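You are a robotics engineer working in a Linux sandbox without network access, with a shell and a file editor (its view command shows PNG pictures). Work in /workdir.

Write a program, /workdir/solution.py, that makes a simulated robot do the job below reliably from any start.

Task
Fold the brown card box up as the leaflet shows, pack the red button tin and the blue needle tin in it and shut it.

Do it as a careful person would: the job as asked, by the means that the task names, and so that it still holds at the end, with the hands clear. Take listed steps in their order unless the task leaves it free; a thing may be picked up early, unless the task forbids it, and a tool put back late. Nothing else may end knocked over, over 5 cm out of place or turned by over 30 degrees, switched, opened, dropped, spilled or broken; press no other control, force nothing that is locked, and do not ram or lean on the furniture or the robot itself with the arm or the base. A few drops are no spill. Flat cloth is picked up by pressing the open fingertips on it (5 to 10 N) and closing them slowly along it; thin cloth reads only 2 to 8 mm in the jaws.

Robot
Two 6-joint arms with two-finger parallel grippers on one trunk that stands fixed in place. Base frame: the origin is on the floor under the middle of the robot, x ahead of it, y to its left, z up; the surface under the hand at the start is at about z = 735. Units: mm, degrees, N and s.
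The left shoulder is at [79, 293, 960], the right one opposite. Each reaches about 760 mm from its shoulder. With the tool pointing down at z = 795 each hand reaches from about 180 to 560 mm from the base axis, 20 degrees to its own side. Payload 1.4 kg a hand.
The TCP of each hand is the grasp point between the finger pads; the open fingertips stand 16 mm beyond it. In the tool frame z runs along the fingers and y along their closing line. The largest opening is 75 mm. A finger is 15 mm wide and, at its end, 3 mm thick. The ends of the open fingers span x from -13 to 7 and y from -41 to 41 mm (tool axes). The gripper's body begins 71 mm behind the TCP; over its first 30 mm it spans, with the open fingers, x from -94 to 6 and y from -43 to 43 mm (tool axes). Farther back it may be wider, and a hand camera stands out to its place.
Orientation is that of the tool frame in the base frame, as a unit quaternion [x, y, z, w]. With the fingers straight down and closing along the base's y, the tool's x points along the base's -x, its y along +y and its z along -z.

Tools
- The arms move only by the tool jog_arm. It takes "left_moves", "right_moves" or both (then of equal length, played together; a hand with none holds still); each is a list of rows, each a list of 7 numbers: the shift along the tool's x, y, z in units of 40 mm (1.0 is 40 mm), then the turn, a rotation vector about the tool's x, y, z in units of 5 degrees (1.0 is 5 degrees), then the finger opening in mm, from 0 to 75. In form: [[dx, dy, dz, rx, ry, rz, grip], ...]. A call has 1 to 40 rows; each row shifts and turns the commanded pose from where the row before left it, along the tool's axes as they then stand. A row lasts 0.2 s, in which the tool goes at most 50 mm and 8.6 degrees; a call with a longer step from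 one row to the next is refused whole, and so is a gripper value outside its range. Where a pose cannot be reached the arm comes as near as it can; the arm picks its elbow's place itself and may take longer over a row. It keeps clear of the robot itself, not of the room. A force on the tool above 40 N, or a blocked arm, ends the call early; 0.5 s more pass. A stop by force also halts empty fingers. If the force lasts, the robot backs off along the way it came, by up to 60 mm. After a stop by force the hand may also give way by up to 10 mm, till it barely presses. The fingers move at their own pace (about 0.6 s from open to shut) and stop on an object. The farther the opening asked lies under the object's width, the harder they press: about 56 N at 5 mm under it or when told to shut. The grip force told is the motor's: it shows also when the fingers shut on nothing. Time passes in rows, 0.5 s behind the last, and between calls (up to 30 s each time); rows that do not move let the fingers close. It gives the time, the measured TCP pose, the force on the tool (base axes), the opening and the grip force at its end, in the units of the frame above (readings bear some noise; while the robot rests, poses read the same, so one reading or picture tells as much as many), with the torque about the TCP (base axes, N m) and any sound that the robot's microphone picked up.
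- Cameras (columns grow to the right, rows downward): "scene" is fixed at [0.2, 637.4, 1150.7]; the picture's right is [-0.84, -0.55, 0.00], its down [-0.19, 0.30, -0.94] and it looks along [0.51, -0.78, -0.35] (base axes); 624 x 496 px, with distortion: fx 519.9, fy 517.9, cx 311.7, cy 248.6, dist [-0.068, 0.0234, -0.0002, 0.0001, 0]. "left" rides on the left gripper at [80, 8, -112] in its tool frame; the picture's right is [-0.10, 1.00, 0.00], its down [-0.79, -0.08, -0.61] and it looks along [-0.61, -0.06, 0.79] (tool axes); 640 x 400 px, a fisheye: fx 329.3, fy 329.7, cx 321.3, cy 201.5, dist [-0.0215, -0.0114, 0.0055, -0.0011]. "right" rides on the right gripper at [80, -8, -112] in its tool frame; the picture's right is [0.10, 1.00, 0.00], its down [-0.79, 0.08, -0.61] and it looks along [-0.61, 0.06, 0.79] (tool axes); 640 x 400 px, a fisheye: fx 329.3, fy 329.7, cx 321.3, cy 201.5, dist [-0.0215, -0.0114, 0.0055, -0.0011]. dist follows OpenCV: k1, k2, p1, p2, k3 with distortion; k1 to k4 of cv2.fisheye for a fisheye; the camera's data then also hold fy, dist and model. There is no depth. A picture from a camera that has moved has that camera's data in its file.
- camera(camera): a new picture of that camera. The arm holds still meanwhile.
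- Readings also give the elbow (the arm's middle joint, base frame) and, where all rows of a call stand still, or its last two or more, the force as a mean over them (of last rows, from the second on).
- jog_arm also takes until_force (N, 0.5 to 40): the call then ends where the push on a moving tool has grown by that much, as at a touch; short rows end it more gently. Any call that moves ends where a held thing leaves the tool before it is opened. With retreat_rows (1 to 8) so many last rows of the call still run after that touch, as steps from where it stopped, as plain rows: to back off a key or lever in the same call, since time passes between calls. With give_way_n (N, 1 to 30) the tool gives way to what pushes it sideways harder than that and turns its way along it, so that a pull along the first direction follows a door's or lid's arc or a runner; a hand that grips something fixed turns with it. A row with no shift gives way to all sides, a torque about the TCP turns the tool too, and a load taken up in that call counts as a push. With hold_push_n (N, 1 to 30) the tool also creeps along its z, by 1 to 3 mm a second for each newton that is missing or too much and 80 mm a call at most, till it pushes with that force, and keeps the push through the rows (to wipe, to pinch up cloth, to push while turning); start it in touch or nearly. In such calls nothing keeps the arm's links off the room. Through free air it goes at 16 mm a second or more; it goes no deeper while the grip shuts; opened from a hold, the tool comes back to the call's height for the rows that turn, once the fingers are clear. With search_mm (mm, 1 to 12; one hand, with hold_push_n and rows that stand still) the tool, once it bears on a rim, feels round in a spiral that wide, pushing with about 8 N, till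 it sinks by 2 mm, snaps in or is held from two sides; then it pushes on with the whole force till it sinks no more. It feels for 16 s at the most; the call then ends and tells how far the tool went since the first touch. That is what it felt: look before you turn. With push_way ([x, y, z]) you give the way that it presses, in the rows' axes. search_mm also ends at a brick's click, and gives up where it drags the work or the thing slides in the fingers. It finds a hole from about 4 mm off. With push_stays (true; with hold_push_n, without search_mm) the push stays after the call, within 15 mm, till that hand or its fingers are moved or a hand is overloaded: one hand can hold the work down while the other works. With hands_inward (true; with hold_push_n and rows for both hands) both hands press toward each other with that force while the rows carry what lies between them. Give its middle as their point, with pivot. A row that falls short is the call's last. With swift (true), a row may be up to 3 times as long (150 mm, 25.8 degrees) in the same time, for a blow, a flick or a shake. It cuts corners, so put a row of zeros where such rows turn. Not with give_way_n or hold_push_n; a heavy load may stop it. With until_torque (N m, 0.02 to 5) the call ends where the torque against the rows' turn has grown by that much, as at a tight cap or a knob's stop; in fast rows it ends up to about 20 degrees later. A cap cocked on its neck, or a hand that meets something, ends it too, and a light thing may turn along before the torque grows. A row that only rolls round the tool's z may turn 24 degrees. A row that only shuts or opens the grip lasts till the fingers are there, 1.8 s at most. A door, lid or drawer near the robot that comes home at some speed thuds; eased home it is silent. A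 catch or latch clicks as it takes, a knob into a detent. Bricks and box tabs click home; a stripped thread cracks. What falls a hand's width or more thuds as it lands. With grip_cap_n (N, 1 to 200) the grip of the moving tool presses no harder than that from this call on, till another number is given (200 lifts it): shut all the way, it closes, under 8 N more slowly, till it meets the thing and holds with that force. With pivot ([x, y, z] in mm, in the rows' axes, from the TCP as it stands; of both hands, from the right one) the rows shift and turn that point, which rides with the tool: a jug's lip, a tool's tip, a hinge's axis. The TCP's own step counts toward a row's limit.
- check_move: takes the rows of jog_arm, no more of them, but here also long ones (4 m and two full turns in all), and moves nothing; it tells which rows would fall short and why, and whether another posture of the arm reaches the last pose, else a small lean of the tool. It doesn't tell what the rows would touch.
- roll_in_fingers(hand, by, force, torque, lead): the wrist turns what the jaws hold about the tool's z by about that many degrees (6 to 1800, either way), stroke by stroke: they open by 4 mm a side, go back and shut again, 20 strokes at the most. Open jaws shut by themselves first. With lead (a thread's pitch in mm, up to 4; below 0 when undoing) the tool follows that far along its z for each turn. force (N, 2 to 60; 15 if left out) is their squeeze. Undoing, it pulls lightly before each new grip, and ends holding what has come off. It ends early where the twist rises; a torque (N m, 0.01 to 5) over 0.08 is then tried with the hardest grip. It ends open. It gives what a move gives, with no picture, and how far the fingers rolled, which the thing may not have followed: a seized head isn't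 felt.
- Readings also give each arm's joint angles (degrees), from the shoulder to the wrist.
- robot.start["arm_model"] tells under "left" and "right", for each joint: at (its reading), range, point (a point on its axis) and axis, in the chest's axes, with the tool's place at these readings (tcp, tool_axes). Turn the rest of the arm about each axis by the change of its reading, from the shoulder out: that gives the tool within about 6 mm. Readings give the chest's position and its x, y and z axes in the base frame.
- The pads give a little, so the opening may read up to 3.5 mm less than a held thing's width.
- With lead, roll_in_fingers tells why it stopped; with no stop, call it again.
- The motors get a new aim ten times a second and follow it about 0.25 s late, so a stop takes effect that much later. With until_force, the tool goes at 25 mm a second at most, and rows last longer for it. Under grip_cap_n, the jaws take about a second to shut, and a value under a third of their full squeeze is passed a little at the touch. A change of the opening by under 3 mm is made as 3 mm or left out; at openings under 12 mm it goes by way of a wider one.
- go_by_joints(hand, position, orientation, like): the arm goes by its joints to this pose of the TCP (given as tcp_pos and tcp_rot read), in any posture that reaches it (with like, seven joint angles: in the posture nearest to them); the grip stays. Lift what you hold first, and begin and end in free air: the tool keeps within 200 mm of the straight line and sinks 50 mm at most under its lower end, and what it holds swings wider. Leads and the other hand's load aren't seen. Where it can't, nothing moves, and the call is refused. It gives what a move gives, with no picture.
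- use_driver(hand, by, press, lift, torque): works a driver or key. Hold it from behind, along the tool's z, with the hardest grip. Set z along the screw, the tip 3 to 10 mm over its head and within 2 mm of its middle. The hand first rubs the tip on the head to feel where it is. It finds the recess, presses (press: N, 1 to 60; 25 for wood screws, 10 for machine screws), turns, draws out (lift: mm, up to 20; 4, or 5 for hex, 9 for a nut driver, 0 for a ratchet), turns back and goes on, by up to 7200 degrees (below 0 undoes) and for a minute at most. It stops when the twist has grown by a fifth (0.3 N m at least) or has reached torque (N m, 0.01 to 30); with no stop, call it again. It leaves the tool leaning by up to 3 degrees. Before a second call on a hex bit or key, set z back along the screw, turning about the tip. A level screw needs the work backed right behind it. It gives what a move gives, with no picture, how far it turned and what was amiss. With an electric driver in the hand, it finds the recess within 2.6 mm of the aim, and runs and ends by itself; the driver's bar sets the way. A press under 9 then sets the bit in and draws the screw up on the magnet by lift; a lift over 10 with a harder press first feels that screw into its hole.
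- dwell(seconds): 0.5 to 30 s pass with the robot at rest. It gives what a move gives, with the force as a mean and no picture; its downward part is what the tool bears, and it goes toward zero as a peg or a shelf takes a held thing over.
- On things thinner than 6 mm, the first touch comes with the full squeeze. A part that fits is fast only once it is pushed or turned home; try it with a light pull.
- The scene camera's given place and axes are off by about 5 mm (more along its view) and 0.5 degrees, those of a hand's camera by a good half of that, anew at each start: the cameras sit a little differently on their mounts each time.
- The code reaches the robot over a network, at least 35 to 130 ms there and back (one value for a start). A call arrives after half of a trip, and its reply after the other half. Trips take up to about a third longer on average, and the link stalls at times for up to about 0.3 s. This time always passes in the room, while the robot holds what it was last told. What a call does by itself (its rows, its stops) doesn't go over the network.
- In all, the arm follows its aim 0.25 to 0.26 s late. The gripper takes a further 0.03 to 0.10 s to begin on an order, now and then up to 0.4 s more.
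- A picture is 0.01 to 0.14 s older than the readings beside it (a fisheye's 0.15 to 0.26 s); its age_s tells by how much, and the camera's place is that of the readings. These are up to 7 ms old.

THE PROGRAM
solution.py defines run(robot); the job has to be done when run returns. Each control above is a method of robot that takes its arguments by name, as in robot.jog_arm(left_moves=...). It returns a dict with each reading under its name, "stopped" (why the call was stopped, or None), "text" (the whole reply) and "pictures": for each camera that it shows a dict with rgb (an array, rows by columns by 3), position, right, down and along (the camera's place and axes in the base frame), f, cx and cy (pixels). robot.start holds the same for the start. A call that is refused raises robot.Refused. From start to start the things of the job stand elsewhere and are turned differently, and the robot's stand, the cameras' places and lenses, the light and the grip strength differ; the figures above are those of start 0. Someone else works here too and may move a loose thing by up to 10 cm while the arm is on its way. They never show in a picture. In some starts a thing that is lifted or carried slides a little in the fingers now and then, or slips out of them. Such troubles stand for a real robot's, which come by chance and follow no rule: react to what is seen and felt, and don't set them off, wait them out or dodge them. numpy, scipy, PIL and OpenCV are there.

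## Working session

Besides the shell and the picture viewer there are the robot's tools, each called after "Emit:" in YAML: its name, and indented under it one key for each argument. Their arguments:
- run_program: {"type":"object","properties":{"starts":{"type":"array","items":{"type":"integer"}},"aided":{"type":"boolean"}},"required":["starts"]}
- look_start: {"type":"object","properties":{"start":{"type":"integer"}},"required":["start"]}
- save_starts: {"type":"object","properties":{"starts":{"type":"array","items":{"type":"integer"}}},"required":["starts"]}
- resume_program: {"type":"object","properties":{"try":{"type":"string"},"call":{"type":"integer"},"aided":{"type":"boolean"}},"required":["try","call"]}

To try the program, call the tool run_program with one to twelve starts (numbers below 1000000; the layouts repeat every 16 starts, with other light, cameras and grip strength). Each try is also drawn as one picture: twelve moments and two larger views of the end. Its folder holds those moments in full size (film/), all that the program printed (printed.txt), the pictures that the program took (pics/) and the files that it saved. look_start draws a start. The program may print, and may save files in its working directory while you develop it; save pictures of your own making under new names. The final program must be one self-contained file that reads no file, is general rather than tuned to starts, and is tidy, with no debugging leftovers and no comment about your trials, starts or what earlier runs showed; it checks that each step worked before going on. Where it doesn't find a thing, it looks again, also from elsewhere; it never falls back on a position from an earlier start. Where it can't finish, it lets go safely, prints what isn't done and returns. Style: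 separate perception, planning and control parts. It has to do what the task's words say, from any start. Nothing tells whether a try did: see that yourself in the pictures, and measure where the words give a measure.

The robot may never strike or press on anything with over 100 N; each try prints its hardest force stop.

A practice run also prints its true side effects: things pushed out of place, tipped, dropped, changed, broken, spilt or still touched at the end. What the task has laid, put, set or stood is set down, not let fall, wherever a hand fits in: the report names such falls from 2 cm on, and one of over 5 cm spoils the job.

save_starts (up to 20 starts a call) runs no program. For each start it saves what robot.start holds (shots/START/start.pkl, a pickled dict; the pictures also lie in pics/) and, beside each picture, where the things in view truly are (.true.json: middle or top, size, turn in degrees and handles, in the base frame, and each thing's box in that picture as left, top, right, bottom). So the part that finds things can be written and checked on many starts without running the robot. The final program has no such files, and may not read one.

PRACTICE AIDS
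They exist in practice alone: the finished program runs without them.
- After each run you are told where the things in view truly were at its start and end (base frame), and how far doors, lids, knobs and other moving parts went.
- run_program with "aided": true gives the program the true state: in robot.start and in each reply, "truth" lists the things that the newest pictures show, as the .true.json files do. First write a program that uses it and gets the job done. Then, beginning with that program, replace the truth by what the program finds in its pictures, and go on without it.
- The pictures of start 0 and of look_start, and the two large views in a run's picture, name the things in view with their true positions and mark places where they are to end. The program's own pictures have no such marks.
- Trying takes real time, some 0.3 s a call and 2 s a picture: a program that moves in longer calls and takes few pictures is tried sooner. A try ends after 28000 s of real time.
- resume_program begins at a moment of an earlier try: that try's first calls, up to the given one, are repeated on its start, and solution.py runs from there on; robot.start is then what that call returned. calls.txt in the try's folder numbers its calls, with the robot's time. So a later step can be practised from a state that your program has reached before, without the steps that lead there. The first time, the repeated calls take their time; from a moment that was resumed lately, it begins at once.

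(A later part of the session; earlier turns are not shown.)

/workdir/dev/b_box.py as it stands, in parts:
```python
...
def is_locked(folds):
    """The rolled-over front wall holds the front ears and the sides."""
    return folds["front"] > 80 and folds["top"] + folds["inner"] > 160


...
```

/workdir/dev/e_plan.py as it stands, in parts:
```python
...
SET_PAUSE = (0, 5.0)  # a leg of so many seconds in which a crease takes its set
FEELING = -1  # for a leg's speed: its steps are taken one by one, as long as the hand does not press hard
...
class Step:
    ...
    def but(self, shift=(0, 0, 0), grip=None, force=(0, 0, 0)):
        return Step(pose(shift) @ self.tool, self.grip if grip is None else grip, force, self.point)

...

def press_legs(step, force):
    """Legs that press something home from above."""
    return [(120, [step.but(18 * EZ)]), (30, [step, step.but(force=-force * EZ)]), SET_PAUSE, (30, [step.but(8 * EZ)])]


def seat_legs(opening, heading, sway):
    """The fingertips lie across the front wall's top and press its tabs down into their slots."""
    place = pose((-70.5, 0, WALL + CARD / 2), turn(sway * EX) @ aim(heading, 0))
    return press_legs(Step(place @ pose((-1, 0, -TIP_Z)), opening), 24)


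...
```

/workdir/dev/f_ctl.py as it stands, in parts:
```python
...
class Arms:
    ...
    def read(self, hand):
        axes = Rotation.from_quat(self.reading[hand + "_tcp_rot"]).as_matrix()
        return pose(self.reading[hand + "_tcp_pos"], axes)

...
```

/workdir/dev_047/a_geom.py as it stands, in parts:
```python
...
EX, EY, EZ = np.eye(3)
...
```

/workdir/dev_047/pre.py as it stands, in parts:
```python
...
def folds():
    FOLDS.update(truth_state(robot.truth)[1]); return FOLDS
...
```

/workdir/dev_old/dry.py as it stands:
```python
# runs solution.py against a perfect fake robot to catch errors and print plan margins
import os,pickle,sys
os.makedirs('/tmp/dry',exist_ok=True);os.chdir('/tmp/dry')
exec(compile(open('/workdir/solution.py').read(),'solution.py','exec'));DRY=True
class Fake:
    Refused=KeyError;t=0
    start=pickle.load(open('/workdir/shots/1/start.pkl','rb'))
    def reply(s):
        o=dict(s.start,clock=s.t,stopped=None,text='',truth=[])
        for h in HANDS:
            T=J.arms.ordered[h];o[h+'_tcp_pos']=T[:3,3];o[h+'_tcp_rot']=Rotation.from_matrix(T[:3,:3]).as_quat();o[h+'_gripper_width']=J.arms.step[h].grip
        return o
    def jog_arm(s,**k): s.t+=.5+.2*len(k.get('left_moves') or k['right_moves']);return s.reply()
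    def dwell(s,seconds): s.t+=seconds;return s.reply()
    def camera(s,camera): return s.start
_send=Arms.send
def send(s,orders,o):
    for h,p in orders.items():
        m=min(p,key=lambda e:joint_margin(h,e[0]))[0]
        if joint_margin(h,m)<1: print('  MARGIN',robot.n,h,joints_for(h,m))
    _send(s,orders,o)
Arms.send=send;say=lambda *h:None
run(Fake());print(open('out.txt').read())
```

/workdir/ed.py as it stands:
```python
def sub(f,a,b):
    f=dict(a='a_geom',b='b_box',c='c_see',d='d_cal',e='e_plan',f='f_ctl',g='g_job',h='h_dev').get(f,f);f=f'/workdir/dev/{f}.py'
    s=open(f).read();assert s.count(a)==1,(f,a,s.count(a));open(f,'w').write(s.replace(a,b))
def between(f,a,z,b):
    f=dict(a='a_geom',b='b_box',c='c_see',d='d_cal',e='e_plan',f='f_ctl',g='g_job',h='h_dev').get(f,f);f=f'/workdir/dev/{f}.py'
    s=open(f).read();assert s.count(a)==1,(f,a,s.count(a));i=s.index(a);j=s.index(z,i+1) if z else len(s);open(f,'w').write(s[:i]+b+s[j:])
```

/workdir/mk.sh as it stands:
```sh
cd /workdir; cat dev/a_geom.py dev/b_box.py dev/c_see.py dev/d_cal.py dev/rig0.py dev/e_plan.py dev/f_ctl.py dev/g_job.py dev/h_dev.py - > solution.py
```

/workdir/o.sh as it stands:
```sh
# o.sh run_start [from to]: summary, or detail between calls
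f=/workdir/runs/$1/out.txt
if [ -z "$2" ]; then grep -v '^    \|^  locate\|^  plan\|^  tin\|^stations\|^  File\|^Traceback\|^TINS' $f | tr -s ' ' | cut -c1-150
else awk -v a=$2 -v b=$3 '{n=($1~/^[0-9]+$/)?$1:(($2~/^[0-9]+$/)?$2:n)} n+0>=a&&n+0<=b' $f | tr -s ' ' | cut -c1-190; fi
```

View /workdir/runs/055_start3/film.png

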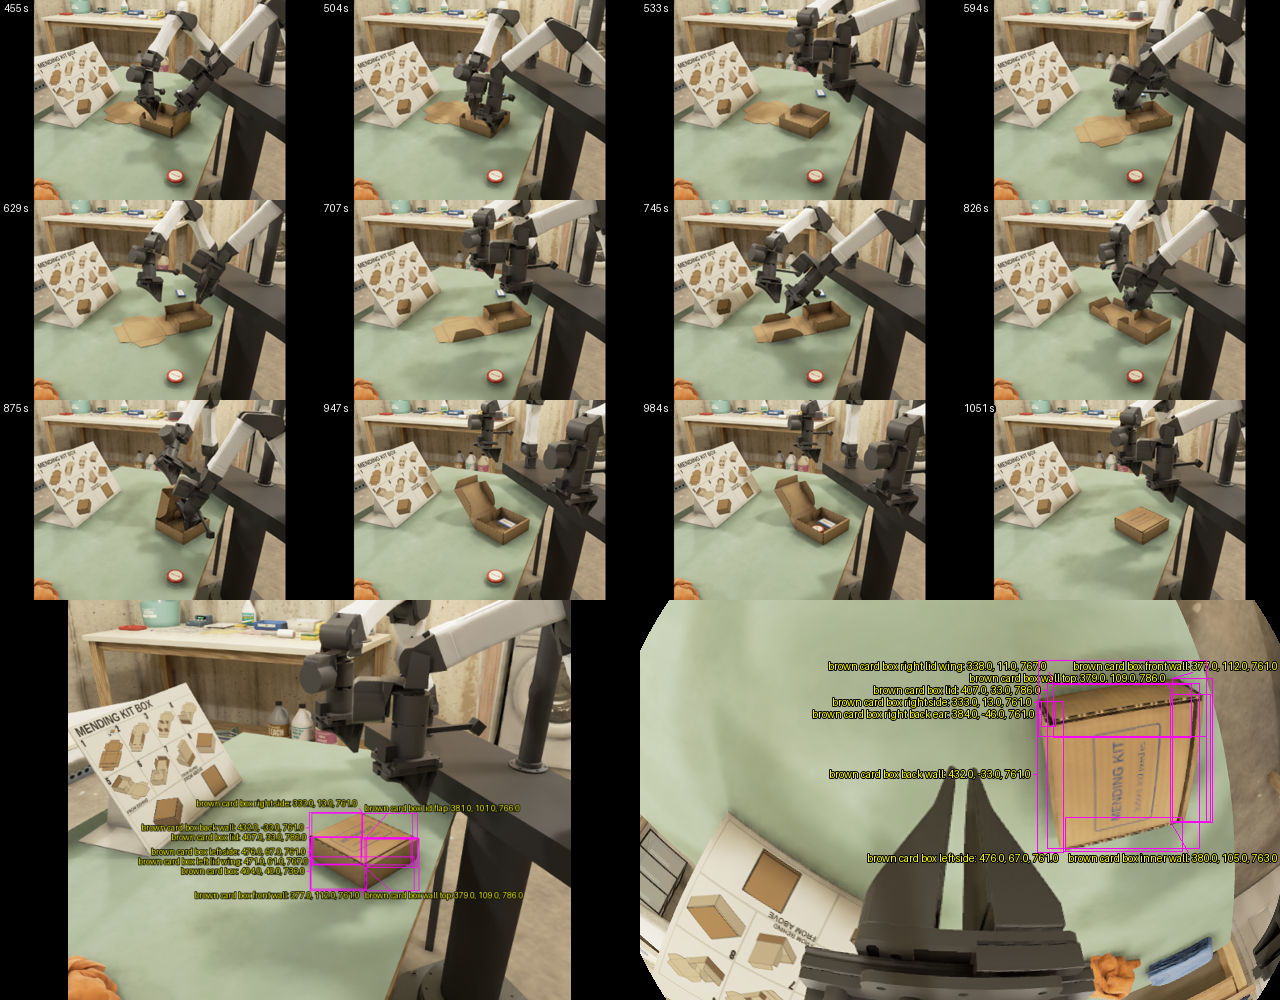

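```bash
cd /workdir
python3 - <<'E'
exec(open('/workdir/ed.py').read())
between('e','def press_legs','def seat_legs','''def press_legs(step, *forces):
    """Legs that press something home from above, with rising forces."""
    first, *harder = [step.but(force=-force * EZ) for force in forces]
    return [(120, [step.but(18 * EZ)]), (30, [step, first]), (FEELING, harder), SET_PAUSE, (30, [step.but(8 * EZ)])]


''')
sub('e','opening), 24)','opening), 24, 28, 32, 35)')
sub('b','folds["front"] > 80 and folds["top"] + folds["inner"] > 160','folds["front"] > 76 and folds["top"] + folds["inner"] > 140')
E
grep -n "is_locked\|LOCKED" dev/[a-g]_*.py; grep -n "def read_box" -A42 dev/[cd]_*.py | cut -d- -f3- ; sh mk.sh </dev/null && python3 dev/dry.py 12 2>&1 | tail -3 | cut -c1-200; sh mk.sh </dev/null
```

```text
dev/b_box.py:64:LOCKED = {"front": 90, "top": 85, "inner": 95,
dev/b_box.py:68:def is_locked(folds):
dev/d_cal.py:90:    fast = LOCKED if is_locked(folds) else {}
dev/g_job.py:405:                  lambda tries: is_locked(self.folds) and (self.arms.clicks >= TABS or tries > 2), roll_and_lock,
dev/g_job.py:449:        self.press("pressing the front wall home", is_locked, seat_legs, postures, {})
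dev/d_cal.py:127:def read_box(views, box, folds, guesses):
    """The box's pose, its folds and the share of its edges that was found, given guesses at what has changed."""
    readings = []
    for guess in guesses:
        solids = panel_solids({**folds, **guess})
        rough, _ = search_outline(views, "card", solids, box, 160, range(-40, 41, 5), 4)
        rough, _ = search_outline(views, "card", solids, rough, 40, range(-6, 7, 2), 4)
        for start in (box, rough) if far_apart(rough, box, 7, 3) else (box,):
            frame, _, cameras, _ = fit_box(views, start, {**folds, **guess}, [8, 4, 2])
            frame, angles, _, share = fit_box(views, frame, scan_folds(views, cameras, folds, guesses), [4, 2, 1])
            readings.append((frame, angles, share))
    return max(readings, key=lambda reading: reading[2])


def find_tin(views, name, near, reach):
    """A tin's pose near a place, and how well the views bear it out."""
    tin = TINS[name]
    turns = 360 / len(tin.turns)
    rough, _ = search_outline(views, name, [tin.solid], pose(near), reach, np.arange(0, turns, 15), 3)
    return search_outline(views, name, [tin.solid], rough, 12, range(-14, 15, 2), 1)


def find_tins(views, height):
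    """The poses of those tins that the views show."""
    found = {name: find_tin(views, name, (420, 0, height), 480) for name in TINS}
    return {name: place for name, (place, fit) in found.items() if fit > 0.6}


class TableMap:
    """How far each place lies inside the bare table (negative outside of it)."""

    CELL = 5
    PLACES = np.moveaxis(np.mgrid[0:1000:CELL, -700:700:CELL], 0, -1).astype(float)

    def __init__(self, views, height, loose):
        self.height = height
        ground = np.pad(self.PLACES, ((0, 0), (0, 0), (0, 1)), constant_values=height)
        votes = sum(sample(evidence(view, "table"), view.project(view.pose, ground)) for view in views)
        bare = (votes > 0) | (self.distance_to(loose) < 15)
        bare = cv2.morphologyEx(bare.astype(np.uint8), cv2.MORPH_CLOSE, np.ones((5, 5), np.uint8))
        self.depth = self.distances(bare) - self.distances(1 - bare)

    def distances(self, mask):

real 13 cpu 13
```

Emit:
run_program:
  starts: [17,18,22,26,28,29,30,31]
  aided: true

```text
start 17: the program ran to its end; ended at 1052 s after 522 calls; force stops 0; side effects: none; picture: runs/056_start17/film.png
truly, at the start (base frame, mm): brown card box middle [425.0, -14.0, 736.0], turned -98.0 degrees; red button tin middle [391.0, 259.0, 744.0], turned -91.0 degrees; brown card box inside top [427.0, -14.0, 738.0], turned -98.0 degrees; blue needle tin middle [417.0, -256.0, 744.0], turned -70.0 degrees; brown card box left front ear middle [337.0, 100.0, 736.0], turned to -0.0 degrees (shut 90.0, open 0.0); brown card box right front ear middle [310.0, -101.0, 736.0], turned to -0.0 degrees (shut 90.0, open 0.0); brown card box right side middle [412.0, -114.0, 736.0], turned to -0.0 degrees (shut 90.0, open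 0.0); brown card box wall top middle [297.0, 3.0, 736.0], turned to -0.0 degrees (shut 90.0, open 0.0); brown card box front wall middle [325.0, -1.0, 736.0], turned to -0.0 degrees (shut 90.0, open 0.0); brown card box inner wall middle [270.0, 7.0, 736.0], turned to 0.0 degrees (shut 90.0, open 0.0); brown card box left side middle [439.0, 86.0, 736.0], turned to -0.0 degrees (shut 90.0, open 0.0); brown card box right back ear middle [512.0, -128.0, 736.0], turned to 0.0 degrees (shut 90.0, open 0.0); brown card box left back ear middle [538.0, 73.0, 736.0], turned to 0.0 degrees (shut 90.0, open 0.0); brown card box back wall middle [526.0, -28.0, 736.0], turned to -0.0 degrees (shut 90.0, open 0.0); brown card box right lid wing middle [612.0, -131.0, 736.0], turned to 0.0 degrees (shut 90.0, open 0.0); brown card box lid middle [621.0, -40.0, 736.0], turned to 0.0 degrees (shut 90.0, open 0.0)
truly, at the end (base frame, mm): brown card box middle [419.0, 56.0, 736.0], turned -157.0 degrees; brown card box wall top middle [390.0, 124.0, 786.0], turned to 87.9 degrees (shut 90.0, open 0.0); brown card box lid flap middle [393.0, 116.0, 765.0], turned to 87.0 degrees (shut 90.0, open 0.0); brown card box front wall middle [389.0, 127.0, 761.0], turned to 89.4 degrees (shut 90.0, open 0.0); brown card box inner wall middle [391.0, 121.0, 762.0], turned to 91.2 degrees (shut 90.0, open 0.0); brown card box lid middle [422.0, 50.0, 785.0], turned to 92.6 degrees (shut 90.0, open 0.0); brown card box right back ear middle [402.0, -31.0, 761.0], turned to 89.5 degrees (shut 90.0, open 0.0); brown card box right lid wing middle [354.0, 24.0, 767.0], turned to 88.1 degrees (shut 90.0, open 0.0); brown card box right side middle [348.0, 26.0, 761.0], turned to 89.2 degrees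 (shut 90.0, open 0.0); brown card box back wall middle [449.0, -15.0, 761.0], turned to 87.4 degrees (shut 90.0, open 0.0); brown card box left side middle [489.0, 87.0, 761.0], turned to 89.2 degrees (shut 90.0, open 0.0); brown card box left back ear middle [493.0, 8.0, 761.0], turned to 89.5 degrees (shut 90.0, open 0.0)
truly, parts that move: brown card box left front ear turns from 90 (shut) to 0 (open) degrees: -0 at the start, -72.9 to 132.8 on the way, 89.6 at the end; brown card box right front ear turns from 90 (shut) to 0 (open) degrees: -0 at the start, -75.4 to 133.6 on the way, 89.6 at the end; brown card box right side turns from 90 (shut) to 0 (open) degrees: -0 at the start, -0 to 159.9 on the way, 89.2 at the end; brown card box wall top turns from 90 (shut) to 0 (open) degrees: -0 at the start, -0.3 to 97.2 on the way, 87.9 at the end; brown card box front wall turns from 90 (shut) to 0 (open) degrees: -0 at the start, -0 to 90.6 on the way, 89.4 at the end; brown card box inner wall turns from 90 (shut) to 0 (open) degrees: 0 at the start, -0.2 to 104.9 on the way, 91.2 at the end; brown card box left side turns from 90 (shut) to 0 (open) degrees: -0 at the start, -0 to 159.1 on the way, 89.2 at the end; brown card box right back ear turns from 90 (shut) to 0 (open) degrees: 0 at the start, -75.4 to 160.1 on the way, 89.5 at the end

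start 18: the program ran to its end; ended at 1046 s after 494 calls; force stops 0; side effects: none; picture: runs/056_start18/film.png
truly, at the start (base frame, mm): brown card box middle [399.0, 91.0, 736.0], turned -87.0 degrees; red button tin middle [358.0, 321.0, 744.0], turned -97.0 degrees; brown card box inside top [400.0, 91.0, 738.0], turned -87.0 degrees; blue needle tin middle [367.0, -118.0, 744.0], turned -61.0 degrees; brown card box left front ear middle [292.0, 187.0, 736.0], turned to -0.0 degrees (shut 90.0, open 0.0); brown card box right front ear middle [301.0, -15.0, 736.0], turned to -0.0 degrees (shut 90.0, open 0.0); brown card box right side middle [403.0, -10.0, 736.0], turned to -0.0 degrees (shut 90.0, open 0.0); brown card box left side middle [394.0, 192.0, 736.0], turned to -0.0 degrees (shut 90.0, open 0.0); brown card box front wall middle [297.0, 86.0, 736.0], turned to -0.0 degrees (shut 90.0, open 0.0); brown card box wall top middle [270.0, 85.0, 736.0], turned to -0.0 degrees (shut 90.0, open 0.0); brown card box inner wall middle [242.0, 84.0, 736.0], turned to 0.0 degrees (shut 90.0, open 0.0); brown card box right back ear middle [504.0, -6.0, 736.0], turned to 0.0 degrees (shut 90.0, open 0.0); brown card box left back ear middle [495.0, 196.0, 736.0], turned to 0.0 degrees (shut 90.0, open 0.0); brown card box back wall middle [500.0, 95.0, 736.0], turned to -0.0 degrees (shut 90.0, open 0.0); brown card box right lid wing middle [603.0, 9.0, 736.0], turned to 0.0 degrees (shut 90.0, open 0.0); brown card box left lid wing middle [595.0, 191.0, 736.0], turned to 0.0 degrees (shut 90.0, open 0.0)
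truly, at the end (base frame, mm): brown card box middle [419.0, 54.0, 736.0], turned -159.0 degrees; red button tin middle [358.0, 321.0, 744.0], turned -97.0 degrees; brown card box inside top [420.0, 52.0, 738.0], turned -159.0 degrees; blue needle tin middle [314.0, -248.0, 744.0], turned 117.0 degrees; brown card box wall top middle [393.0, 123.0, 786.0], turned to 88.2 degrees (shut 90.0, open 0.0); brown card box right lid wing middle [421.0, -157.0, 769.0], turned to 87.5 degrees (shut 90.0, open 0.0); brown card box front wall middle [392.0, 126.0, 761.0], turned to 89.4 degrees (shut 90.0, open 0.0); brown card box inner wall middle [394.0, 119.0, 762.0], turned to 91.0 degrees (shut 90.0, open 0.0); brown card box right back ear middle [398.0, -29.0, 761.0], turned to 96.1 degrees (shut 90.0, open 0.0); brown card box right side middle [347.0, 27.0, 761.0], turned to 90.2 degrees (shut 90.0, open 0.0); brown card box lid middle [488.0, -130.0, 750.0], turned to -2.7 degrees (shut 90.0, open 0.0); brown card box left side middle [491.0, 81.0, 761.0], turned to 89.4 degrees (shut 90.0, open 0.0); brown card box back wall middle [455.0, -41.0, 740.0], turned to 7.9 degrees (shut 90.0, open 0.0); brown card box lid flap middle [520.0, -214.0, 764.0], turned to 17.7 degrees (shut 90.0, open 0.0); brown card box left lid wing middle [554.0, -107.0, 768.0], turned to 97.1 degrees (shut 90.0, open 0.0); brown card box left back ear middle [490.0, 6.0, 761.0], turned to 96.8 degrees (shut 90.0, open 0.0)
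truly, parts that move: brown card box left front ear turns from 90 (shut) to 0 (open) degrees: -0 at the start, -75.2 to 132.3 on the way, 89.6 at the end; brown card box right front ear turns from 90 (shut) to 0 (open) degrees: -0 at the start, -71.7 to 131.2 on the way, 89.6 at the end; brown card box right side turns from 90 (shut) to 0 (open) degrees: -0 at the start, -0 to 158.7 on the way, 90.2 at the end; brown card box left side turns from 90 (shut) to 0 (open) degrees: -0 at the start, -0 to 159.8 on the way, 89.4 at the end; brown card box front wall turns from 90 (shut) to 0 (open) degrees: -0 at the start, -0 to 90.6 on the way, 89.4 at the end; brown card box wall top turns from 90 (shut) to 0 (open) degrees: -0 at the start, -0.4 to 97.4 on the way, 88.2 at the end; brown card box inner wall turns from 90 (shut) to 0 (open) degrees: 0 at the start, -1 to 107.8 on the way, 91 at the end; brown card box right back ear turns from 90 (shut) to 0 (open) degrees: 0 at the start, -71.7 to 164 on the way, 96.1 at the end

start 22: the program ran to its end; ended at 1227 s after 591 calls; force stops 2, the hardest at 45 N; side effects: none; picture: runs/056_start22/film.png
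truly, at the start (base frame, mm): brown card box middle [367.0, 34.0, 736.0], turned -86.0 degrees; red button tin middle [380.0, 276.0, 744.0], turned -96.0 degrees; brown card box inside top [369.0, 34.0, 738.0], turned -86.0 degrees; blue needle tin middle [378.0, -196.0, 744.0], turned -66.0 degrees; brown card box right front ear middle [272.0, -74.0, 736.0], turned to -0.0 degrees (shut 90.0, open 0.0); brown card box left side middle [360.0, 135.0, 736.0], turned to -0.0 degrees (shut 90.0, open 0.0); brown card box right side middle [375.0, -67.0, 736.0], turned to -0.0 degrees (shut 90.0, open 0.0); brown card box left front ear middle [258.0, 127.0, 736.0], turned to -0.0 degrees (shut 90.0, open 0.0); brown card box left back ear middle [460.0, 142.0, 736.0], turned to 0.0 degrees (shut 90.0, open 0.0); brown card box front wall middle [266.0, 27.0, 736.0], turned to -0.0 degrees (shut 90.0, open 0.0); brown card box wall top middle [238.0, 25.0, 736.0], turned to -0.0 degrees (shut 90.0, open 0.0); brown card box right back ear middle [475.0, -59.0, 736.0], turned to 0.0 degrees (shut 90.0, open 0.0); brown card box inner wall middle [211.0, 23.0, 736.0], turned to 0.0 degrees (shut 90.0, open 0.0); brown card box back wall middle [468.0, 41.0, 736.0], turned to -0.0 degrees (shut 90.0, open 0.0); brown card box left lid wing middle [560.0, 139.0, 736.0], turned to 0.0 degrees (shut 90.0, open 0.0); brown card box lid middle [564.0, 48.0, 736.0], turned to 0.0 degrees (shut 90.0, open 0.0)
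truly, at the end (base frame, mm): brown card box middle [416.0, 50.0, 736.0], turned -160.0 degrees; brown card box wall top middle [391.0, 119.0, 786.0], turned to 88.3 degrees (shut 90.0, open 0.0); brown card box lid flap middle [394.0, 111.0, 765.0], turned to 87.0 degrees (shut 90.0, open 0.0); brown card box front wall middle [390.0, 122.0, 761.0], turned to 89.4 degrees (shut 90.0, open 0.0); brown card box inner wall middle [392.0, 115.0, 761.0], turned to 90.8 degrees (shut 90.0, open 0.0); brown card box lid middle [419.0, 43.0, 785.0], turned to 92.6 degrees (shut 90.0, open 0.0); brown card box right back ear middle [395.0, -36.0, 761.0], turned to 89.6 degrees (shut 90.0, open 0.0); brown card box right lid wing middle [349.0, 21.0, 767.0], turned to 88.5 degrees (shut 90.0, open 0.0); brown card box right side middle [344.0, 24.0, 761.0], turned to 89.7 degrees (shut 90.0, open 0.0); brown card box back wall middle [443.0, -23.0, 761.0], turned to 87.5 degrees (shut 90.0, open 0.0); brown card box left lid wing middle [483.0, 70.0, 767.0], turned to 96.0 degrees (shut 90.0, open 0.0); brown card box left side middle [488.0, 76.0, 761.0], turned to 89.2 degrees (shut 90.0, open 0.0); brown card box left back ear middle [488.0, -3.0, 761.0], turned to 89.5 degrees (shut 90.0, open 0.0)
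truly, parts that move: brown card box right front ear turns from 90 (shut) to 0 (open) degrees: -0 at the start, -73 to 131.2 on the way, 89.6 at the end; brown card box left side turns from 90 (shut) to 0 (open) degrees: -0 at the start, -0 to 159.7 on the way, 89.2 at the end; brown card box right side turns from 90 (shut) to 0 (open) degrees: -0 at the start, -0 to 159.1 on the way, 89.7 at the end; brown card box left front ear turns from 90 (shut) to 0 (open) degrees: -0 at the start, -74.9 to 132.9 on the way, 89.6 at the end; brown card box left back ear turns from 90 (shut) to 0 (open) degrees: 0 at the start, -74.8 to 160.8 on the way, 89.5 at the end; brown card box front wall turns from 90 (shut) to 0 (open) degrees: -0 at the start, -0 to 90.6 on the way, 89.4 at the end; brown card box wall top turns from 90 (shut) to 0 (open) degrees: -0 at the start, -1.6 to 88.5 on the way, 88.3 at the end; brown card box right back ear turns from 90 (shut) to 0 (open) degrees: 0 at the start, -73 to 162.7 on the way, 89.6 at the end

start 26: the program ran to its end; ended at 1045 s after 477 calls; force stops 2, the hardest at 40 N; side effects: none; picture: runs/056_start26/film.png
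truly, at the start (base frame, mm): brown card box middle [426.0, 3.0, 736.0], turned -116.0 degrees; red button tin middle [418.0, 221.0, 744.0], turned -57.0 degrees; brown card box inside top [428.0, 2.0, 738.0], turned -116.0 degrees; blue needle tin middle [421.0, -219.0, 744.0], turned -66.0 degrees; brown card box right front ear middle [290.0, -44.0, 736.0], turned to -0.0 degrees (shut 90.0, open 0.0); brown card box right side middle [382.0, -88.0, 736.0], turned to -0.0 degrees (shut 90.0, open 0.0); brown card box front wall middle [335.0, 47.0, 736.0], turned to -0.0 degrees (shut 90.0, open 0.0); brown card box right back ear middle [473.0, -131.0, 736.0], turned to 0.0 degrees (shut 90.0, open 0.0); brown card box inner wall middle [285.0, 71.0, 736.0], turned to 0.0 degrees (shut 90.0, open 0.0); brown card box left front ear middle [377.0, 139.0, 736.0], turned to -0.0 degrees (shut 90.0, open 0.0); brown card box wall top middle [310.0, 59.0, 736.0], turned to -0.0 degrees (shut 90.0, open 0.0); brown card box back wall middle [517.0, -41.0, 736.0], turned to -0.0 degrees (shut 90.0, open 0.0); brown card box left side middle [470.0, 94.0, 736.0], turned to -0.0 degrees (shut 90.0, open 0.0); brown card box right lid wing middle [568.0, -165.0, 736.0], turned to 0.0 degrees (shut 90.0, open 0.0); brown card box left back ear middle [561.0, 51.0, 736.0], turned to 0.0 degrees (shut 90.0, open 0.0); brown card box lid middle [604.0, -82.0, 736.0], turned to 0.0 degrees (shut 90.0, open 0.0)
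truly, at the end (base frame, mm): brown card box middle [450.0, 8.0, 737.0], turned -152.0 degrees; red button tin middle [471.0, 304.0, 744.0], turned -67.0 degrees; brown card box inside top [451.0, 7.0, 738.0], turned -152.0 degrees; blue needle tin middle [383.0, -307.0, 744.0], turned -67.0 degrees; brown card box inner wall middle [384.0, 136.0, 770.0], turned to 1.6 degrees (shut 90.0, open 0.0); brown card box right side middle [382.0, -28.0, 761.0], turned to 87.0 degrees (shut 90.0, open 0.0); brown card box wall top middle [392.0, 121.0, 748.0], turned to 40.4 degrees (shut 90.0, open 0.0); brown card box right back ear middle [443.0, -92.0, 762.0], turned to 64.3 degrees (shut 90.0, open 0.0); brown card box right front ear middle [370.0, 56.0, 762.0], turned to 77.9 degrees (shut 90.0, open 0.0); brown card box front wall middle [404.0, 98.0, 741.0], turned to 10.2 degrees (shut 90.0, open 0.0); brown card box left front ear middle [457.0, 97.0, 760.0], turned to 84.2 degrees (shut 90.0, open 0.0); brown card box back wall middle [497.0, -82.0, 737.0], turned to 0.0 degrees (shut 90.0, open 0.0); brown card box right lid wing middle [463.0, -211.0, 737.0], turned to 0.2 degrees (shut 90.0, open 0.0); brown card box left back ear middle [535.0, -43.0, 760.0], turned to 64.9 degrees (shut 90.0, open 0.0); brown card box left side middle [518.0, 43.0, 761.0], turned to 91.2 degrees (shut 90.0, open 0.0); brown card box lid middle [542.0, -167.0, 737.0], turned to -0.0 degrees (shut 90.0, open 0.0)
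truly, parts that move: brown card box right front ear turns from 90 (shut) to 0 (open) degrees: -0 at the start, -75.2 to 134.7 on the way, 77.9 at the end; brown card box right side turns from 90 (shut) to 0 (open) degrees: -0 at the start, -0 to 159.8 on the way, 87 at the end; brown card box front wall turns from 90 (shut) to 0 (open) degrees: -0 at the start, -0 to 33.9 on the way, 10.2 at the end; brown card box right back ear turns from 90 (shut) to 0 (open) degrees: 0 at the start, -75.1 to 129.8 on the way, 64.3 at the end; brown card box inner wall turns from 90 (shut) to 0 (open) degrees: 0 at the start, -1.1 to 13.1 on the way, 1.6 at the end; brown card box left front ear turns from 90 (shut) to 0 (open) degrees: -0 at the start, -67.4 to 134.1 on the way, 84.2 at the end; brown card box wall top turns from 90 (shut) to 0 (open) degrees: -0 at the start, -1.5 to 41 on the way, 40.4 at the end; brown card box back wall turns from 90 (shut) to 0 (open) degrees: -0 at the start, -0.4 to 4.3 on the way, 0 at the end

start 28: the program ran to its end; ended at 1099 s after 570 calls; force stops 0; side effects: none; picture: runs/056_start28/film.png
truly, at the start (base frame, mm): brown card box middle [427.0, 3.0, 736.0], turned -53.0 degrees; red button tin middle [410.0, 261.0, 744.0], turned -70.0 degrees; brown card box inside top [429.0, 4.0, 738.0], turned -53.0 degrees; blue needle tin middle [398.0, -247.0, 744.0], turned -104.0 degrees; brown card box left side middle [366.0, 84.0, 736.0], turned to -0.0 degrees (shut 90.0, open 0.0); brown card box left back ear middle [446.0, 145.0, 736.0], turned to 0.0 degrees (shut 90.0, open 0.0); brown card box inner wall middle [302.0, -92.0, 736.0], turned to 0.0 degrees (shut 90.0, open 0.0); brown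 card box wall top middle [324.0, -75.0, 736.0], turned to -0.0 degrees (shut 90.0, open 0.0); brown card box front wall middle [347.0, -58.0, 736.0], turned to -0.0 degrees (shut 90.0, open 0.0); brown card box left front ear middle [285.0, 22.0, 736.0], turned to -0.0 degrees (shut 90.0, open 0.0); brown card box left lid wing middle [532.0, 197.0, 736.0], turned to 0.0 degrees (shut 90.0, open 0.0); brown card box back wall middle [508.0, 64.0, 736.0], turned to -0.0 degrees (shut 90.0, open 0.0); brown card box right front ear middle [407.0, -139.0, 736.0], turned to -0.0 degrees (shut 90.0, open 0.0); brown card box lid middle [584.0, 122.0, 736.0], turned to 0.0 degrees (shut 90.0, open 0.0); brown card box right side middle [488.0, -77.0, 736.0], turned to -0.0 degrees (shut 90.0, open 0.0); brown card box right back ear middle [568.0, -16.0, 736.0], turned to 0.0 degrees (shut 90.0, open 0.0)
truly, at the end (base frame, mm): brown card box middle [401.0, 56.0, 736.0], turned -158.0 degrees; brown card box wall top middle [373.0, 124.0, 786.0], turned to 86.5 degrees (shut 90.0, open 0.0); brown card box lid flap middle [376.0, 117.0, 765.0], turned to 87.1 degrees (shut 90.0, open 0.0); brown card box front wall middle [372.0, 127.0, 761.0], turned to 89.4 degrees (shut 90.0, open 0.0); brown card box inner wall middle [375.0, 121.0, 762.0], turned to 92.6 degrees (shut 90.0, open 0.0); brown card box right back ear middle [382.0, -31.0, 761.0], turned to 89.6 degrees (shut 90.0, open 0.0); brown card box lid middle [403.0, 49.0, 785.0], turned to 92.5 degrees (shut 90.0, open 0.0); brown card box right lid wing middle [335.0, 25.0, 767.0], turned to 88.7 degrees (shut 90.0, open 0.0); brown card box back wall middle [429.0, -16.0, 761.0], turned to 87.5 degrees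 (shut 90.0, open 0.0); brown card box right side middle [329.0, 28.0, 761.0], turned to 89.2 degrees (shut 90.0, open 0.0); brown card box left side middle [472.0, 84.0, 761.0], turned to 89.2 degrees (shut 90.0, open 0.0)
truly, parts that move: brown card box left side turns from 90 (shut) to 0 (open) degrees: -0 at the start, -0 to 160.4 on the way, 89.2 at the end; brown card box left back ear turns from 90 (shut) to 0 (open) degrees: 0 at the start, -77 to 160.6 on the way, 89.5 at the end; brown card box inner wall turns from 90 (shut) to 0 (open) degrees: 0 at the start, -1.3 to 121.9 on the way, 92.6 at the end; brown card box wall top turns from 90 (shut) to 0 (open) degrees: -0 at the start, -1.5 to 88.3 on the way, 86.5 at the end; brown card box front wall turns from 90 (shut) to 0 (open) degrees: -0 at the start, -0 to 90.6 on the way, 89.4 at the end; brown card box left front ear turns from 90 (shut) to 0 (open) degrees: -0 at the start, -77.1 to 132 on the way, 89.6 at the end; brown card box left lid wing turns from 90 (shut) to 0 (open) degrees: 0 at the start, 0 to 162.1 on the way, 95.8 at the end; brown card box back wall turns from 90 (shut) to 0 (open) degrees: -0 at the start, -0.3 to 90.7 on the way, 87.5 at the end

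start 29: the program ran to its end; ended at 1277 s after 634 calls; force stops 1, the hardest at 45 N; side effects: none; picture: runs/056_start29/film.png
truly, at the start (base frame, mm): brown card box middle [445.0, 45.0, 736.0], turned -96.0 degrees; red button tin middle [393.0, 287.0, 744.0], turned -103.0 degrees; brown card box inside top [447.0, 45.0, 738.0], turned -96.0 degrees; blue needle tin middle [432.0, -208.0, 744.0], turned -80.0 degrees; brown card box left front ear middle [354.0, 157.0, 736.0], turned to -0.0 degrees (shut 90.0, open 0.0); brown card box inner wall middle [289.0, 63.0, 736.0], turned to 0.0 degrees (shut 90.0, open 0.0); brown card box wall top middle [317.0, 60.0, 736.0], turned to -0.0 degrees (shut 90.0, open 0.0); brown card box front wall middle [344.0, 57.0, 736.0], turned to -0.0 degrees (shut 90.0, open 0.0); brown card box left side middle [456.0, 146.0, 736.0], turned to -0.0 degrees (shut 90.0, open 0.0); brown card box right front ear middle [332.0, -44.0, 736.0], turned to -0.0 degrees (shut 90.0, open 0.0); brown card box right side middle [434.0, -55.0, 736.0], turned to -0.0 degrees (shut 90.0, open 0.0); brown card box left back ear middle [556.0, 134.0, 736.0], turned to 0.0 degrees (shut 90.0, open 0.0); brown card box back wall middle [546.0, 34.0, 736.0], turned to -0.0 degrees (shut 90.0, open 0.0); brown card box right back ear middle [534.0, -66.0, 736.0], turned to 0.0 degrees (shut 90.0, open 0.0); brown card box left lid wing middle [654.0, 113.0, 736.0], turned to 0.0 degrees (shut 90.0, open 0.0); brown card box lid middle [641.0, 23.0, 736.0], turned to 0.0 degrees (shut 90.0, open 0.0)
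truly, at the end (base frame, mm): brown card box middle [414.0, 44.0, 736.0], turned -158.0 degrees; red button tin middle [443.0, 61.0, 747.0], turned -81.0 degrees; brown card box inside top [414.0, 42.0, 738.0], turned -158.0 degrees; blue needle tin middle [386.0, 31.0, 747.0], turned 113.0 degrees; brown card box right lid wing middle [377.0, -60.0, 847.0], turned to 88.7 degrees (shut 90.0, open 0.0); brown card box wall top middle [386.0, 112.0, 786.0], turned to 88.3 degrees (shut 90.0, open 0.0); brown card box lid flap middle [442.0, -27.0, 924.0], turned to 64.6 degrees (shut 90.0, open 0.0); brown card box lid middle [451.0, -50.0, 846.0], turned to 44.7 degrees (shut 90.0, open 0.0); brown card box front wall middle [385.0, 115.0, 761.0], turned to 89.4 degrees (shut 90.0, open 0.0); brown card box inner wall middle [387.0, 109.0, 762.0], turned to 90.8 degrees (shut 90.0, open 0.0); brown card box right back ear middle [395.0, -43.0, 761.0], turned to 89.3 degrees (shut 90.0, open 0.0); brown card box right side middle [342.0, 15.0, 761.0], turned to 89.4 degrees (shut 90.0, open 0.0); brown card box back wall middle [448.0, -42.0, 755.0], turned to 50.3 degrees (shut 90.0, open 0.0); brown card box left side middle [484.0, 72.0, 761.0], turned to 90.3 degrees (shut 90.0, open 0.0); brown card box left lid wing middle [509.0, -7.0, 847.0], turned to 96.9 degrees (shut 90.0, open 0.0); brown card box left back ear middle [486.0, -6.0, 761.0], turned to 89.5 degrees (shut 90.0, open 0.0)
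truly, parts that move: brown card box left front ear turns from 90 (shut) to 0 (open) degrees: -0 at the start, -72.3 to 131.5 on the way, 89.6 at the end; brown card box inner wall turns from 90 (shut) to 0 (open) degrees: 0 at the start, -1.3 to 102 on the way, 90.8 at the end; brown card box wall top turns from 90 (shut) to 0 (open) degrees: -0 at the start, -0.8 to 97.4 on the way, 88.3 at the end; brown card box front wall turns from 90 (shut) to 0 (open) degrees: -0 at the start, -0 to 90.5 on the way, 89.4 at the end; brown card box left side turns from 90 (shut) to 0 (open) degrees: -0 at the start, -0 to 158.9 on the way, 90.3 at the end; brown card box right front ear turns from 90 (shut) to 0 (open) degrees: -0 at the start, -74.1 to 131.5 on the way, 89.6 at the end; brown card box right side turns from 90 (shut) to 0 (open) degrees: -0 at the start, -0 to 159.5 on the way, 89.4 at the end; brown card box left back ear turns from 90 (shut) to 0 (open) degrees: 0 at the start, -72.2 to 164.4 on the way, 89.5 at the end

start 30: the program ran to its end; ended at 1128 s after 526 calls; force stops 0; side effects: none; picture: runs/056_start30/film.png
truly, at the start (base frame, mm): brown card box middle [400.0, -67.0, 736.0], turned -121.0 degrees; red button tin middle [341.0, 190.0, 744.0], turned -90.0 degrees; brown card box inside top [401.0, -68.0, 738.0], turned -121.0 degrees; blue needle tin middle [346.0, -268.0, 744.0], turned -83.0 degrees; brown card box left front ear middle [364.0, 72.0, 736.0], turned to -0.0 degrees (shut 90.0, open 0.0); brown card box right side middle [348.0, -154.0, 736.0], turned to -0.0 degrees (shut 90.0, open 0.0); brown card box right back ear middle [434.0, -206.0, 736.0], turned to 0.0 degrees (shut 90.0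, open 0.0); brown card box inner wall middle [266.0, 13.0, 736.0], turned to 0.0 degrees (shut 90.0, open 0.0); brown card box wall top middle [289.0, -1.0, 736.0], turned to -0.0 degrees (shut 90.0, open 0.0); brown card box front wall middle [313.0, -15.0, 736.0], turned to -0.0 degrees (shut 90.0, open 0.0); brown card box left side middle [452.0, 19.0, 736.0], turned to -0.0 degrees (shut 90.0, open 0.0); brown card box right front ear middle [260.0, -101.0, 736.0], turned to -0.0 degrees (shut 90.0, open 0.0); brown card box back wall middle [487.0, -120.0, 736.0], turned to -0.0 degrees (shut 90.0, open 0.0); brown card box right lid wing middle [525.0, -248.0, 736.0], turned to 0.0 degrees (shut 90.0, open 0.0); brown card box lid middle [569.0, -169.0, 736.0], turned to 0.0 degrees (shut 90.0, open 0.0); brown card box left back ear middle [538.0, -33.0, 736.0], turned to 0.0 degrees (shut 90.0, open 0.0)
truly, at the end (base frame, mm): brown card box middle [439.0, -12.0, 737.0], turned -153.0 degrees; red button tin middle [311.0, 295.0, 744.0], turned -65.0 degrees; brown card box inside top [440.0, -14.0, 738.0], turned -153.0 degrees; blue needle tin middle [342.0, -317.0, 744.0], turned 97.0 degrees; brown card box inner wall middle [386.0, 91.0, 770.0], turned to 32.9 degrees (shut 90.0, open 0.0); brown card box right side middle [371.0, -48.0, 761.0], turned to 89.7 degrees (shut 90.0, open 0.0); brown card box right back ear middle [433.0, -111.0, 761.0], turned to 65.6 degrees (shut 90.0, open 0.0); brown card box wall top middle [382.0, 99.0, 745.0], turned to 76.2 degrees (shut 90.0, open 0.0); brown card box right front ear middle [360.0, 37.0, 761.0], turned to 76.7 degrees (shut 90.0, open 0.0); brown card box left front ear middle [445.0, 81.0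, 761.0], turned to 76.8 degrees (shut 90.0, open 0.0); brown card box front wall middle [393.0, 78.0, 739.0], turned to 5.7 degrees (shut 90.0, open 0.0); brown card box back wall middle [486.0, -102.0, 736.0], turned to -0.0 degrees (shut 90.0, open 0.0); brown card box right lid wing middle [451.0, -232.0, 737.0], turned to 0.0 degrees (shut 90.0, open 0.0); brown card box left back ear middle [525.0, -64.0, 761.0], turned to 64.5 degrees (shut 90.0, open 0.0); brown card box left side middle [507.0, 23.0, 761.0], turned to 89.9 degrees (shut 90.0, open 0.0); brown card box lid middle [530.0, -187.0, 736.0], turned to 0.0 degrees (shut 90.0, open 0.0)
truly, parts that move: brown card box left front ear turns from 90 (shut) to 0 (open) degrees: -0 at the start, -69.3 to 132.7 on the way, 76.8 at the end; brown card box right side turns from 90 (shut) to 0 (open) degrees: -0 at the start, -0 to 160.7 on the way, 89.7 at the end; brown card box right back ear turns from 90 (shut) to 0 (open) degrees: 0 at the start, -78 to 131 on the way, 65.6 at the end; brown card box inner wall turns from 90 (shut) to 0 (open) degrees: 0 at the start, -5.4 to 80.3 on the way, 32.9 at the end; brown card box wall top turns from 90 (shut) to 0 (open) degrees: -0 at the start, -0.8 to 158.4 on the way, 76.2 at the end; brown card box front wall turns from 90 (shut) to 0 (open) degrees: -0 at the start, -3.4 to 53 on the way, 5.7 at the end; brown card box left side turns from 90 (shut) to 0 (open) degrees: -0 at the start, -0 to 158 on the way, 89.9 at the end; brown card box right front ear turns from 90 (shut) to 0 (open) degrees: -0 at the start, -78 to 133 on the way, 76.7 at the end

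start 31: the program ran to its end; ended at 1144 s after 571 calls; force stops 0; side effects: none; picture: runs/056_start31/film.png
truly, at the start (base frame, mm): brown card box middle [436.0, 18.0, 736.0], turned -71.0 degrees; red button tin middle [403.0, 270.0, 744.0], turned -58.0 degrees; brown card box inside top [437.0, 19.0, 738.0], turned -71.0 degrees; blue needle tin middle [393.0, -268.0, 744.0], turned -95.0 degrees; brown card box left front ear middle [306.0, 81.0, 736.0], turned to -0.0 degrees (shut 90.0, open 0.0); brown card box left side middle [403.0, 114.0, 736.0], turned to -0.0 degrees (shut 90.0, open 0.0); brown card box front wall middle [340.0, -14.0, 736.0], turned to -0.0 degrees (shut 90.0, open 0.0); brown card box wall top middle [313.0, -23.0, 736.0], turned to -0.0 degrees (shut 90.0, open 0.0); brown card box inner wall middle [287.0, -32.0, 736.0], turned to 0.0 degrees (shut 90.0, open 0.0); brown card box left back ear middle [499.0, 146.0, 736.0], turned to 0.0 degrees (shut 90.0, open 0.0); brown card box back wall middle [532.0, 51.0, 736.0], turned to -0.0 degrees (shut 90.0, open 0.0); brown card box right front ear middle [371.0, -110.0, 736.0], turned to -0.0 degrees (shut 90.0, open 0.0); brown card box right side middle [468.0, -78.0, 736.0], turned to -0.0 degrees (shut 90.0, open 0.0); brown card box left lid wing middle [596.0, 168.0, 736.0], turned to 0.0 degrees (shut 90.0, open 0.0); brown card box right back ear middle [563.0, -45.0, 736.0], turned to 0.0 degrees (shut 90.0, open 0.0); brown card box lid middle [622.0, 81.0, 736.0], turned to 0.0 degrees (shut 90.0, open 0.0)
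truly, at the end (base frame, mm): brown card box middle [420.0, 34.0, 736.0], turned -158.0 degrees; brown card box wall top middle [392.0, 103.0, 786.0], turned to 86.6 degrees (shut 90.0, open 0.0); brown card box lid flap middle [395.0, 95.0, 767.0], turned to 87.6 degrees (shut 90.0, open 0.0); brown card box front wall middle [391.0, 106.0, 761.0], turned to 89.4 degrees (shut 90.0, open 0.0); brown card box inner wall middle [394.0, 99.0, 762.0], turned to 92.6 degrees (shut 90.0, open 0.0); brown card box lid middle [423.0, 28.0, 786.0], turned to 92.0 degrees (shut 90.0, open 0.0); brown card box right back ear middle [402.0, -52.0, 761.0], turned to 89.4 degrees (shut 90.0, open 0.0); brown card box right lid wing middle [354.0, 4.0, 768.0], turned to 88.6 degrees (shut 90.0, open 0.0); brown card box right side middle [349.0, 5.0, 761.0], turned to 89.2 degrees (shut 90.0, open 0.0); brown card box back wall middle [449.0, -38.0, 761.0], turned to 87.4 degrees (shut 90.0, open 0.0); brown card box left side middle [491.0, 63.0, 761.0], turned to 90.1 degrees (shut 90.0, open 0.0)
truly, parts that move: brown card box left front ear turns from 90 (shut) to 0 (open) degrees: -0 at the start, -76.5 to 128.6 on the way, 89.6 at the end; brown card box left side turns from 90 (shut) to 0 (open) degrees: -0 at the start, -0 to 160.2 on the way, 90.1 at the end; brown card box front wall turns from 90 (shut) to 0 (open) degrees: -0 at the start, -0 to 90.6 on the way, 89.4 at the end; brown card box wall top turns from 90 (shut) to 0 (open) degrees: -0 at the start, -0.8 to 88.2 on the way, 86.6 at the end; brown card box inner wall turns from 90 (shut) to 0 (open) degrees: 0 at the start, -1.2 to 122 on the way, 92.6 at the end; brown card box left back ear turns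 from 90 (shut) to 0 (open) degrees: 0 at the start, -76.4 to 163.6 on the way, 89.4 at the end; brown card box back wall turns from 90 (shut) to 0 (open) degrees: -0 at the start, -0.5 to 90.7 on the way, 87.4 at the end; brown card box right front ear turns from 90 (shut) to 0 (open) degrees: -0 at the start, -68 to 128.9 on the way, 89.6 at the end
```

```bash
cd /workdir
for s in 26 30; do echo "=== $s"; sh o.sh 056_start$s | sed -n '/front=/,$p' | cut -c1-135; done
```

```text
=== 26
LOOK 233 t435 [433 4 y-55]<438 4 y-55> q0.79 front=8/9 top=0/-2
LOOK 275 t521 [439 9 y-60]<443 10 y-60> q0.71 front=18/8 top=22/41 inner=0/0 lbe=73/65 rs=92/91 rbe=72/67
!! 290 ['stopped in row 2 (right hand): the force on the tool passed its limit at 40 N (the readings are from after the stop); the comm
locking the front wall: a move fell short (stopped in row 2 (right hand): the force on the tool passed its limit at 40 N (the readings 
LOOK 301 t593 [448 7 y-65]<452 6 y-65> q0.76 front=15/10 top=34/40 inner=0/2
!! 316 ['stopped in row 2 (right hand): the force on the tool passed its limit at 40 N (the readings are from after the stop); the comm
locking the front wall: a move fell short (stopped in row 2 (right hand): the force on the tool passed its limit at 40 N (the readings 
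LOOK 327 t666 [460 2 y-72]<464 2 y-72> q0.75 front=12/10 top=39/41 inner=0/2
LOOK 339 t717 [430 -4 y-56]<433 -2 y-56> q0.65
LOOK 381 t800 [442 2 y-62]<447 2 y-62> q0.72 front=12/11 top=39/41 inner=0/2
LOOK 423 t910 [457 4 y-69]<460 4 y-69> q0.70 front=10/9 top=40/40 inner=0/2
LOOK 435 t962 [434 2 y-56]<437 4 y-56> q0.67
LOOK 477 t1045 [447 9 y-62]<450 8 y-62> q0.72 front=11/10 top=40/40 inner=0/2 lfe=85/84
<run_path>.Unfinished: locking the front wall

real 1698 cpu 267
=== 30
LOOK 233 t428 [433 5 y-55]<434 -10 y-57> q0.80 front=5/6 top=0/-1
LOOK 248 t457 [435 4 y-55]<436 -10 y-57> q0.80 front=16/16 top=1/1
LOOK 290 t542 [442 13 y-61]<443 -3 y-64> q0.73 front=23/14 top=19/36 inner=0/-0 lbe=68/64 rs=91/90 rbe=70/66
LOOK 334 t657 [456 17 y-67]<457 -1 y-70> q0.75 front=12/6 top=51/78 inner=69/36
LOOK 346 t706 [429 -1 y-56]<430 -15 y-58> q0.69 front=12/6 top=51/78 inner=68/36 rfe=70/77
LOOK 388 t788 [439 5 y-60]<439 -11 y-62> q0.73 front=6/6 top=80/76 inner=38/33
LOOK 430 t897 [449 8 y-65]<450 -9 y-67> q0.74 front=7/6 top=78/76 inner=39/33
LOOK 472 t1005 [460 10 y-69]<460 -8 y-71> q0.75 front=5/6 top=81/76 inner=38/33
LOOK 484 t1045 [429 -1 y-56]<430 -15 y-58> q0.68
LOOK 526 t1128 [439 4 y-60]<439 -12 y-63> q0.74 front=5/6 top=82/76 inner=40/33
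<run_path>.Unfinished: locking the front wall

real 1832 cpu 259
```

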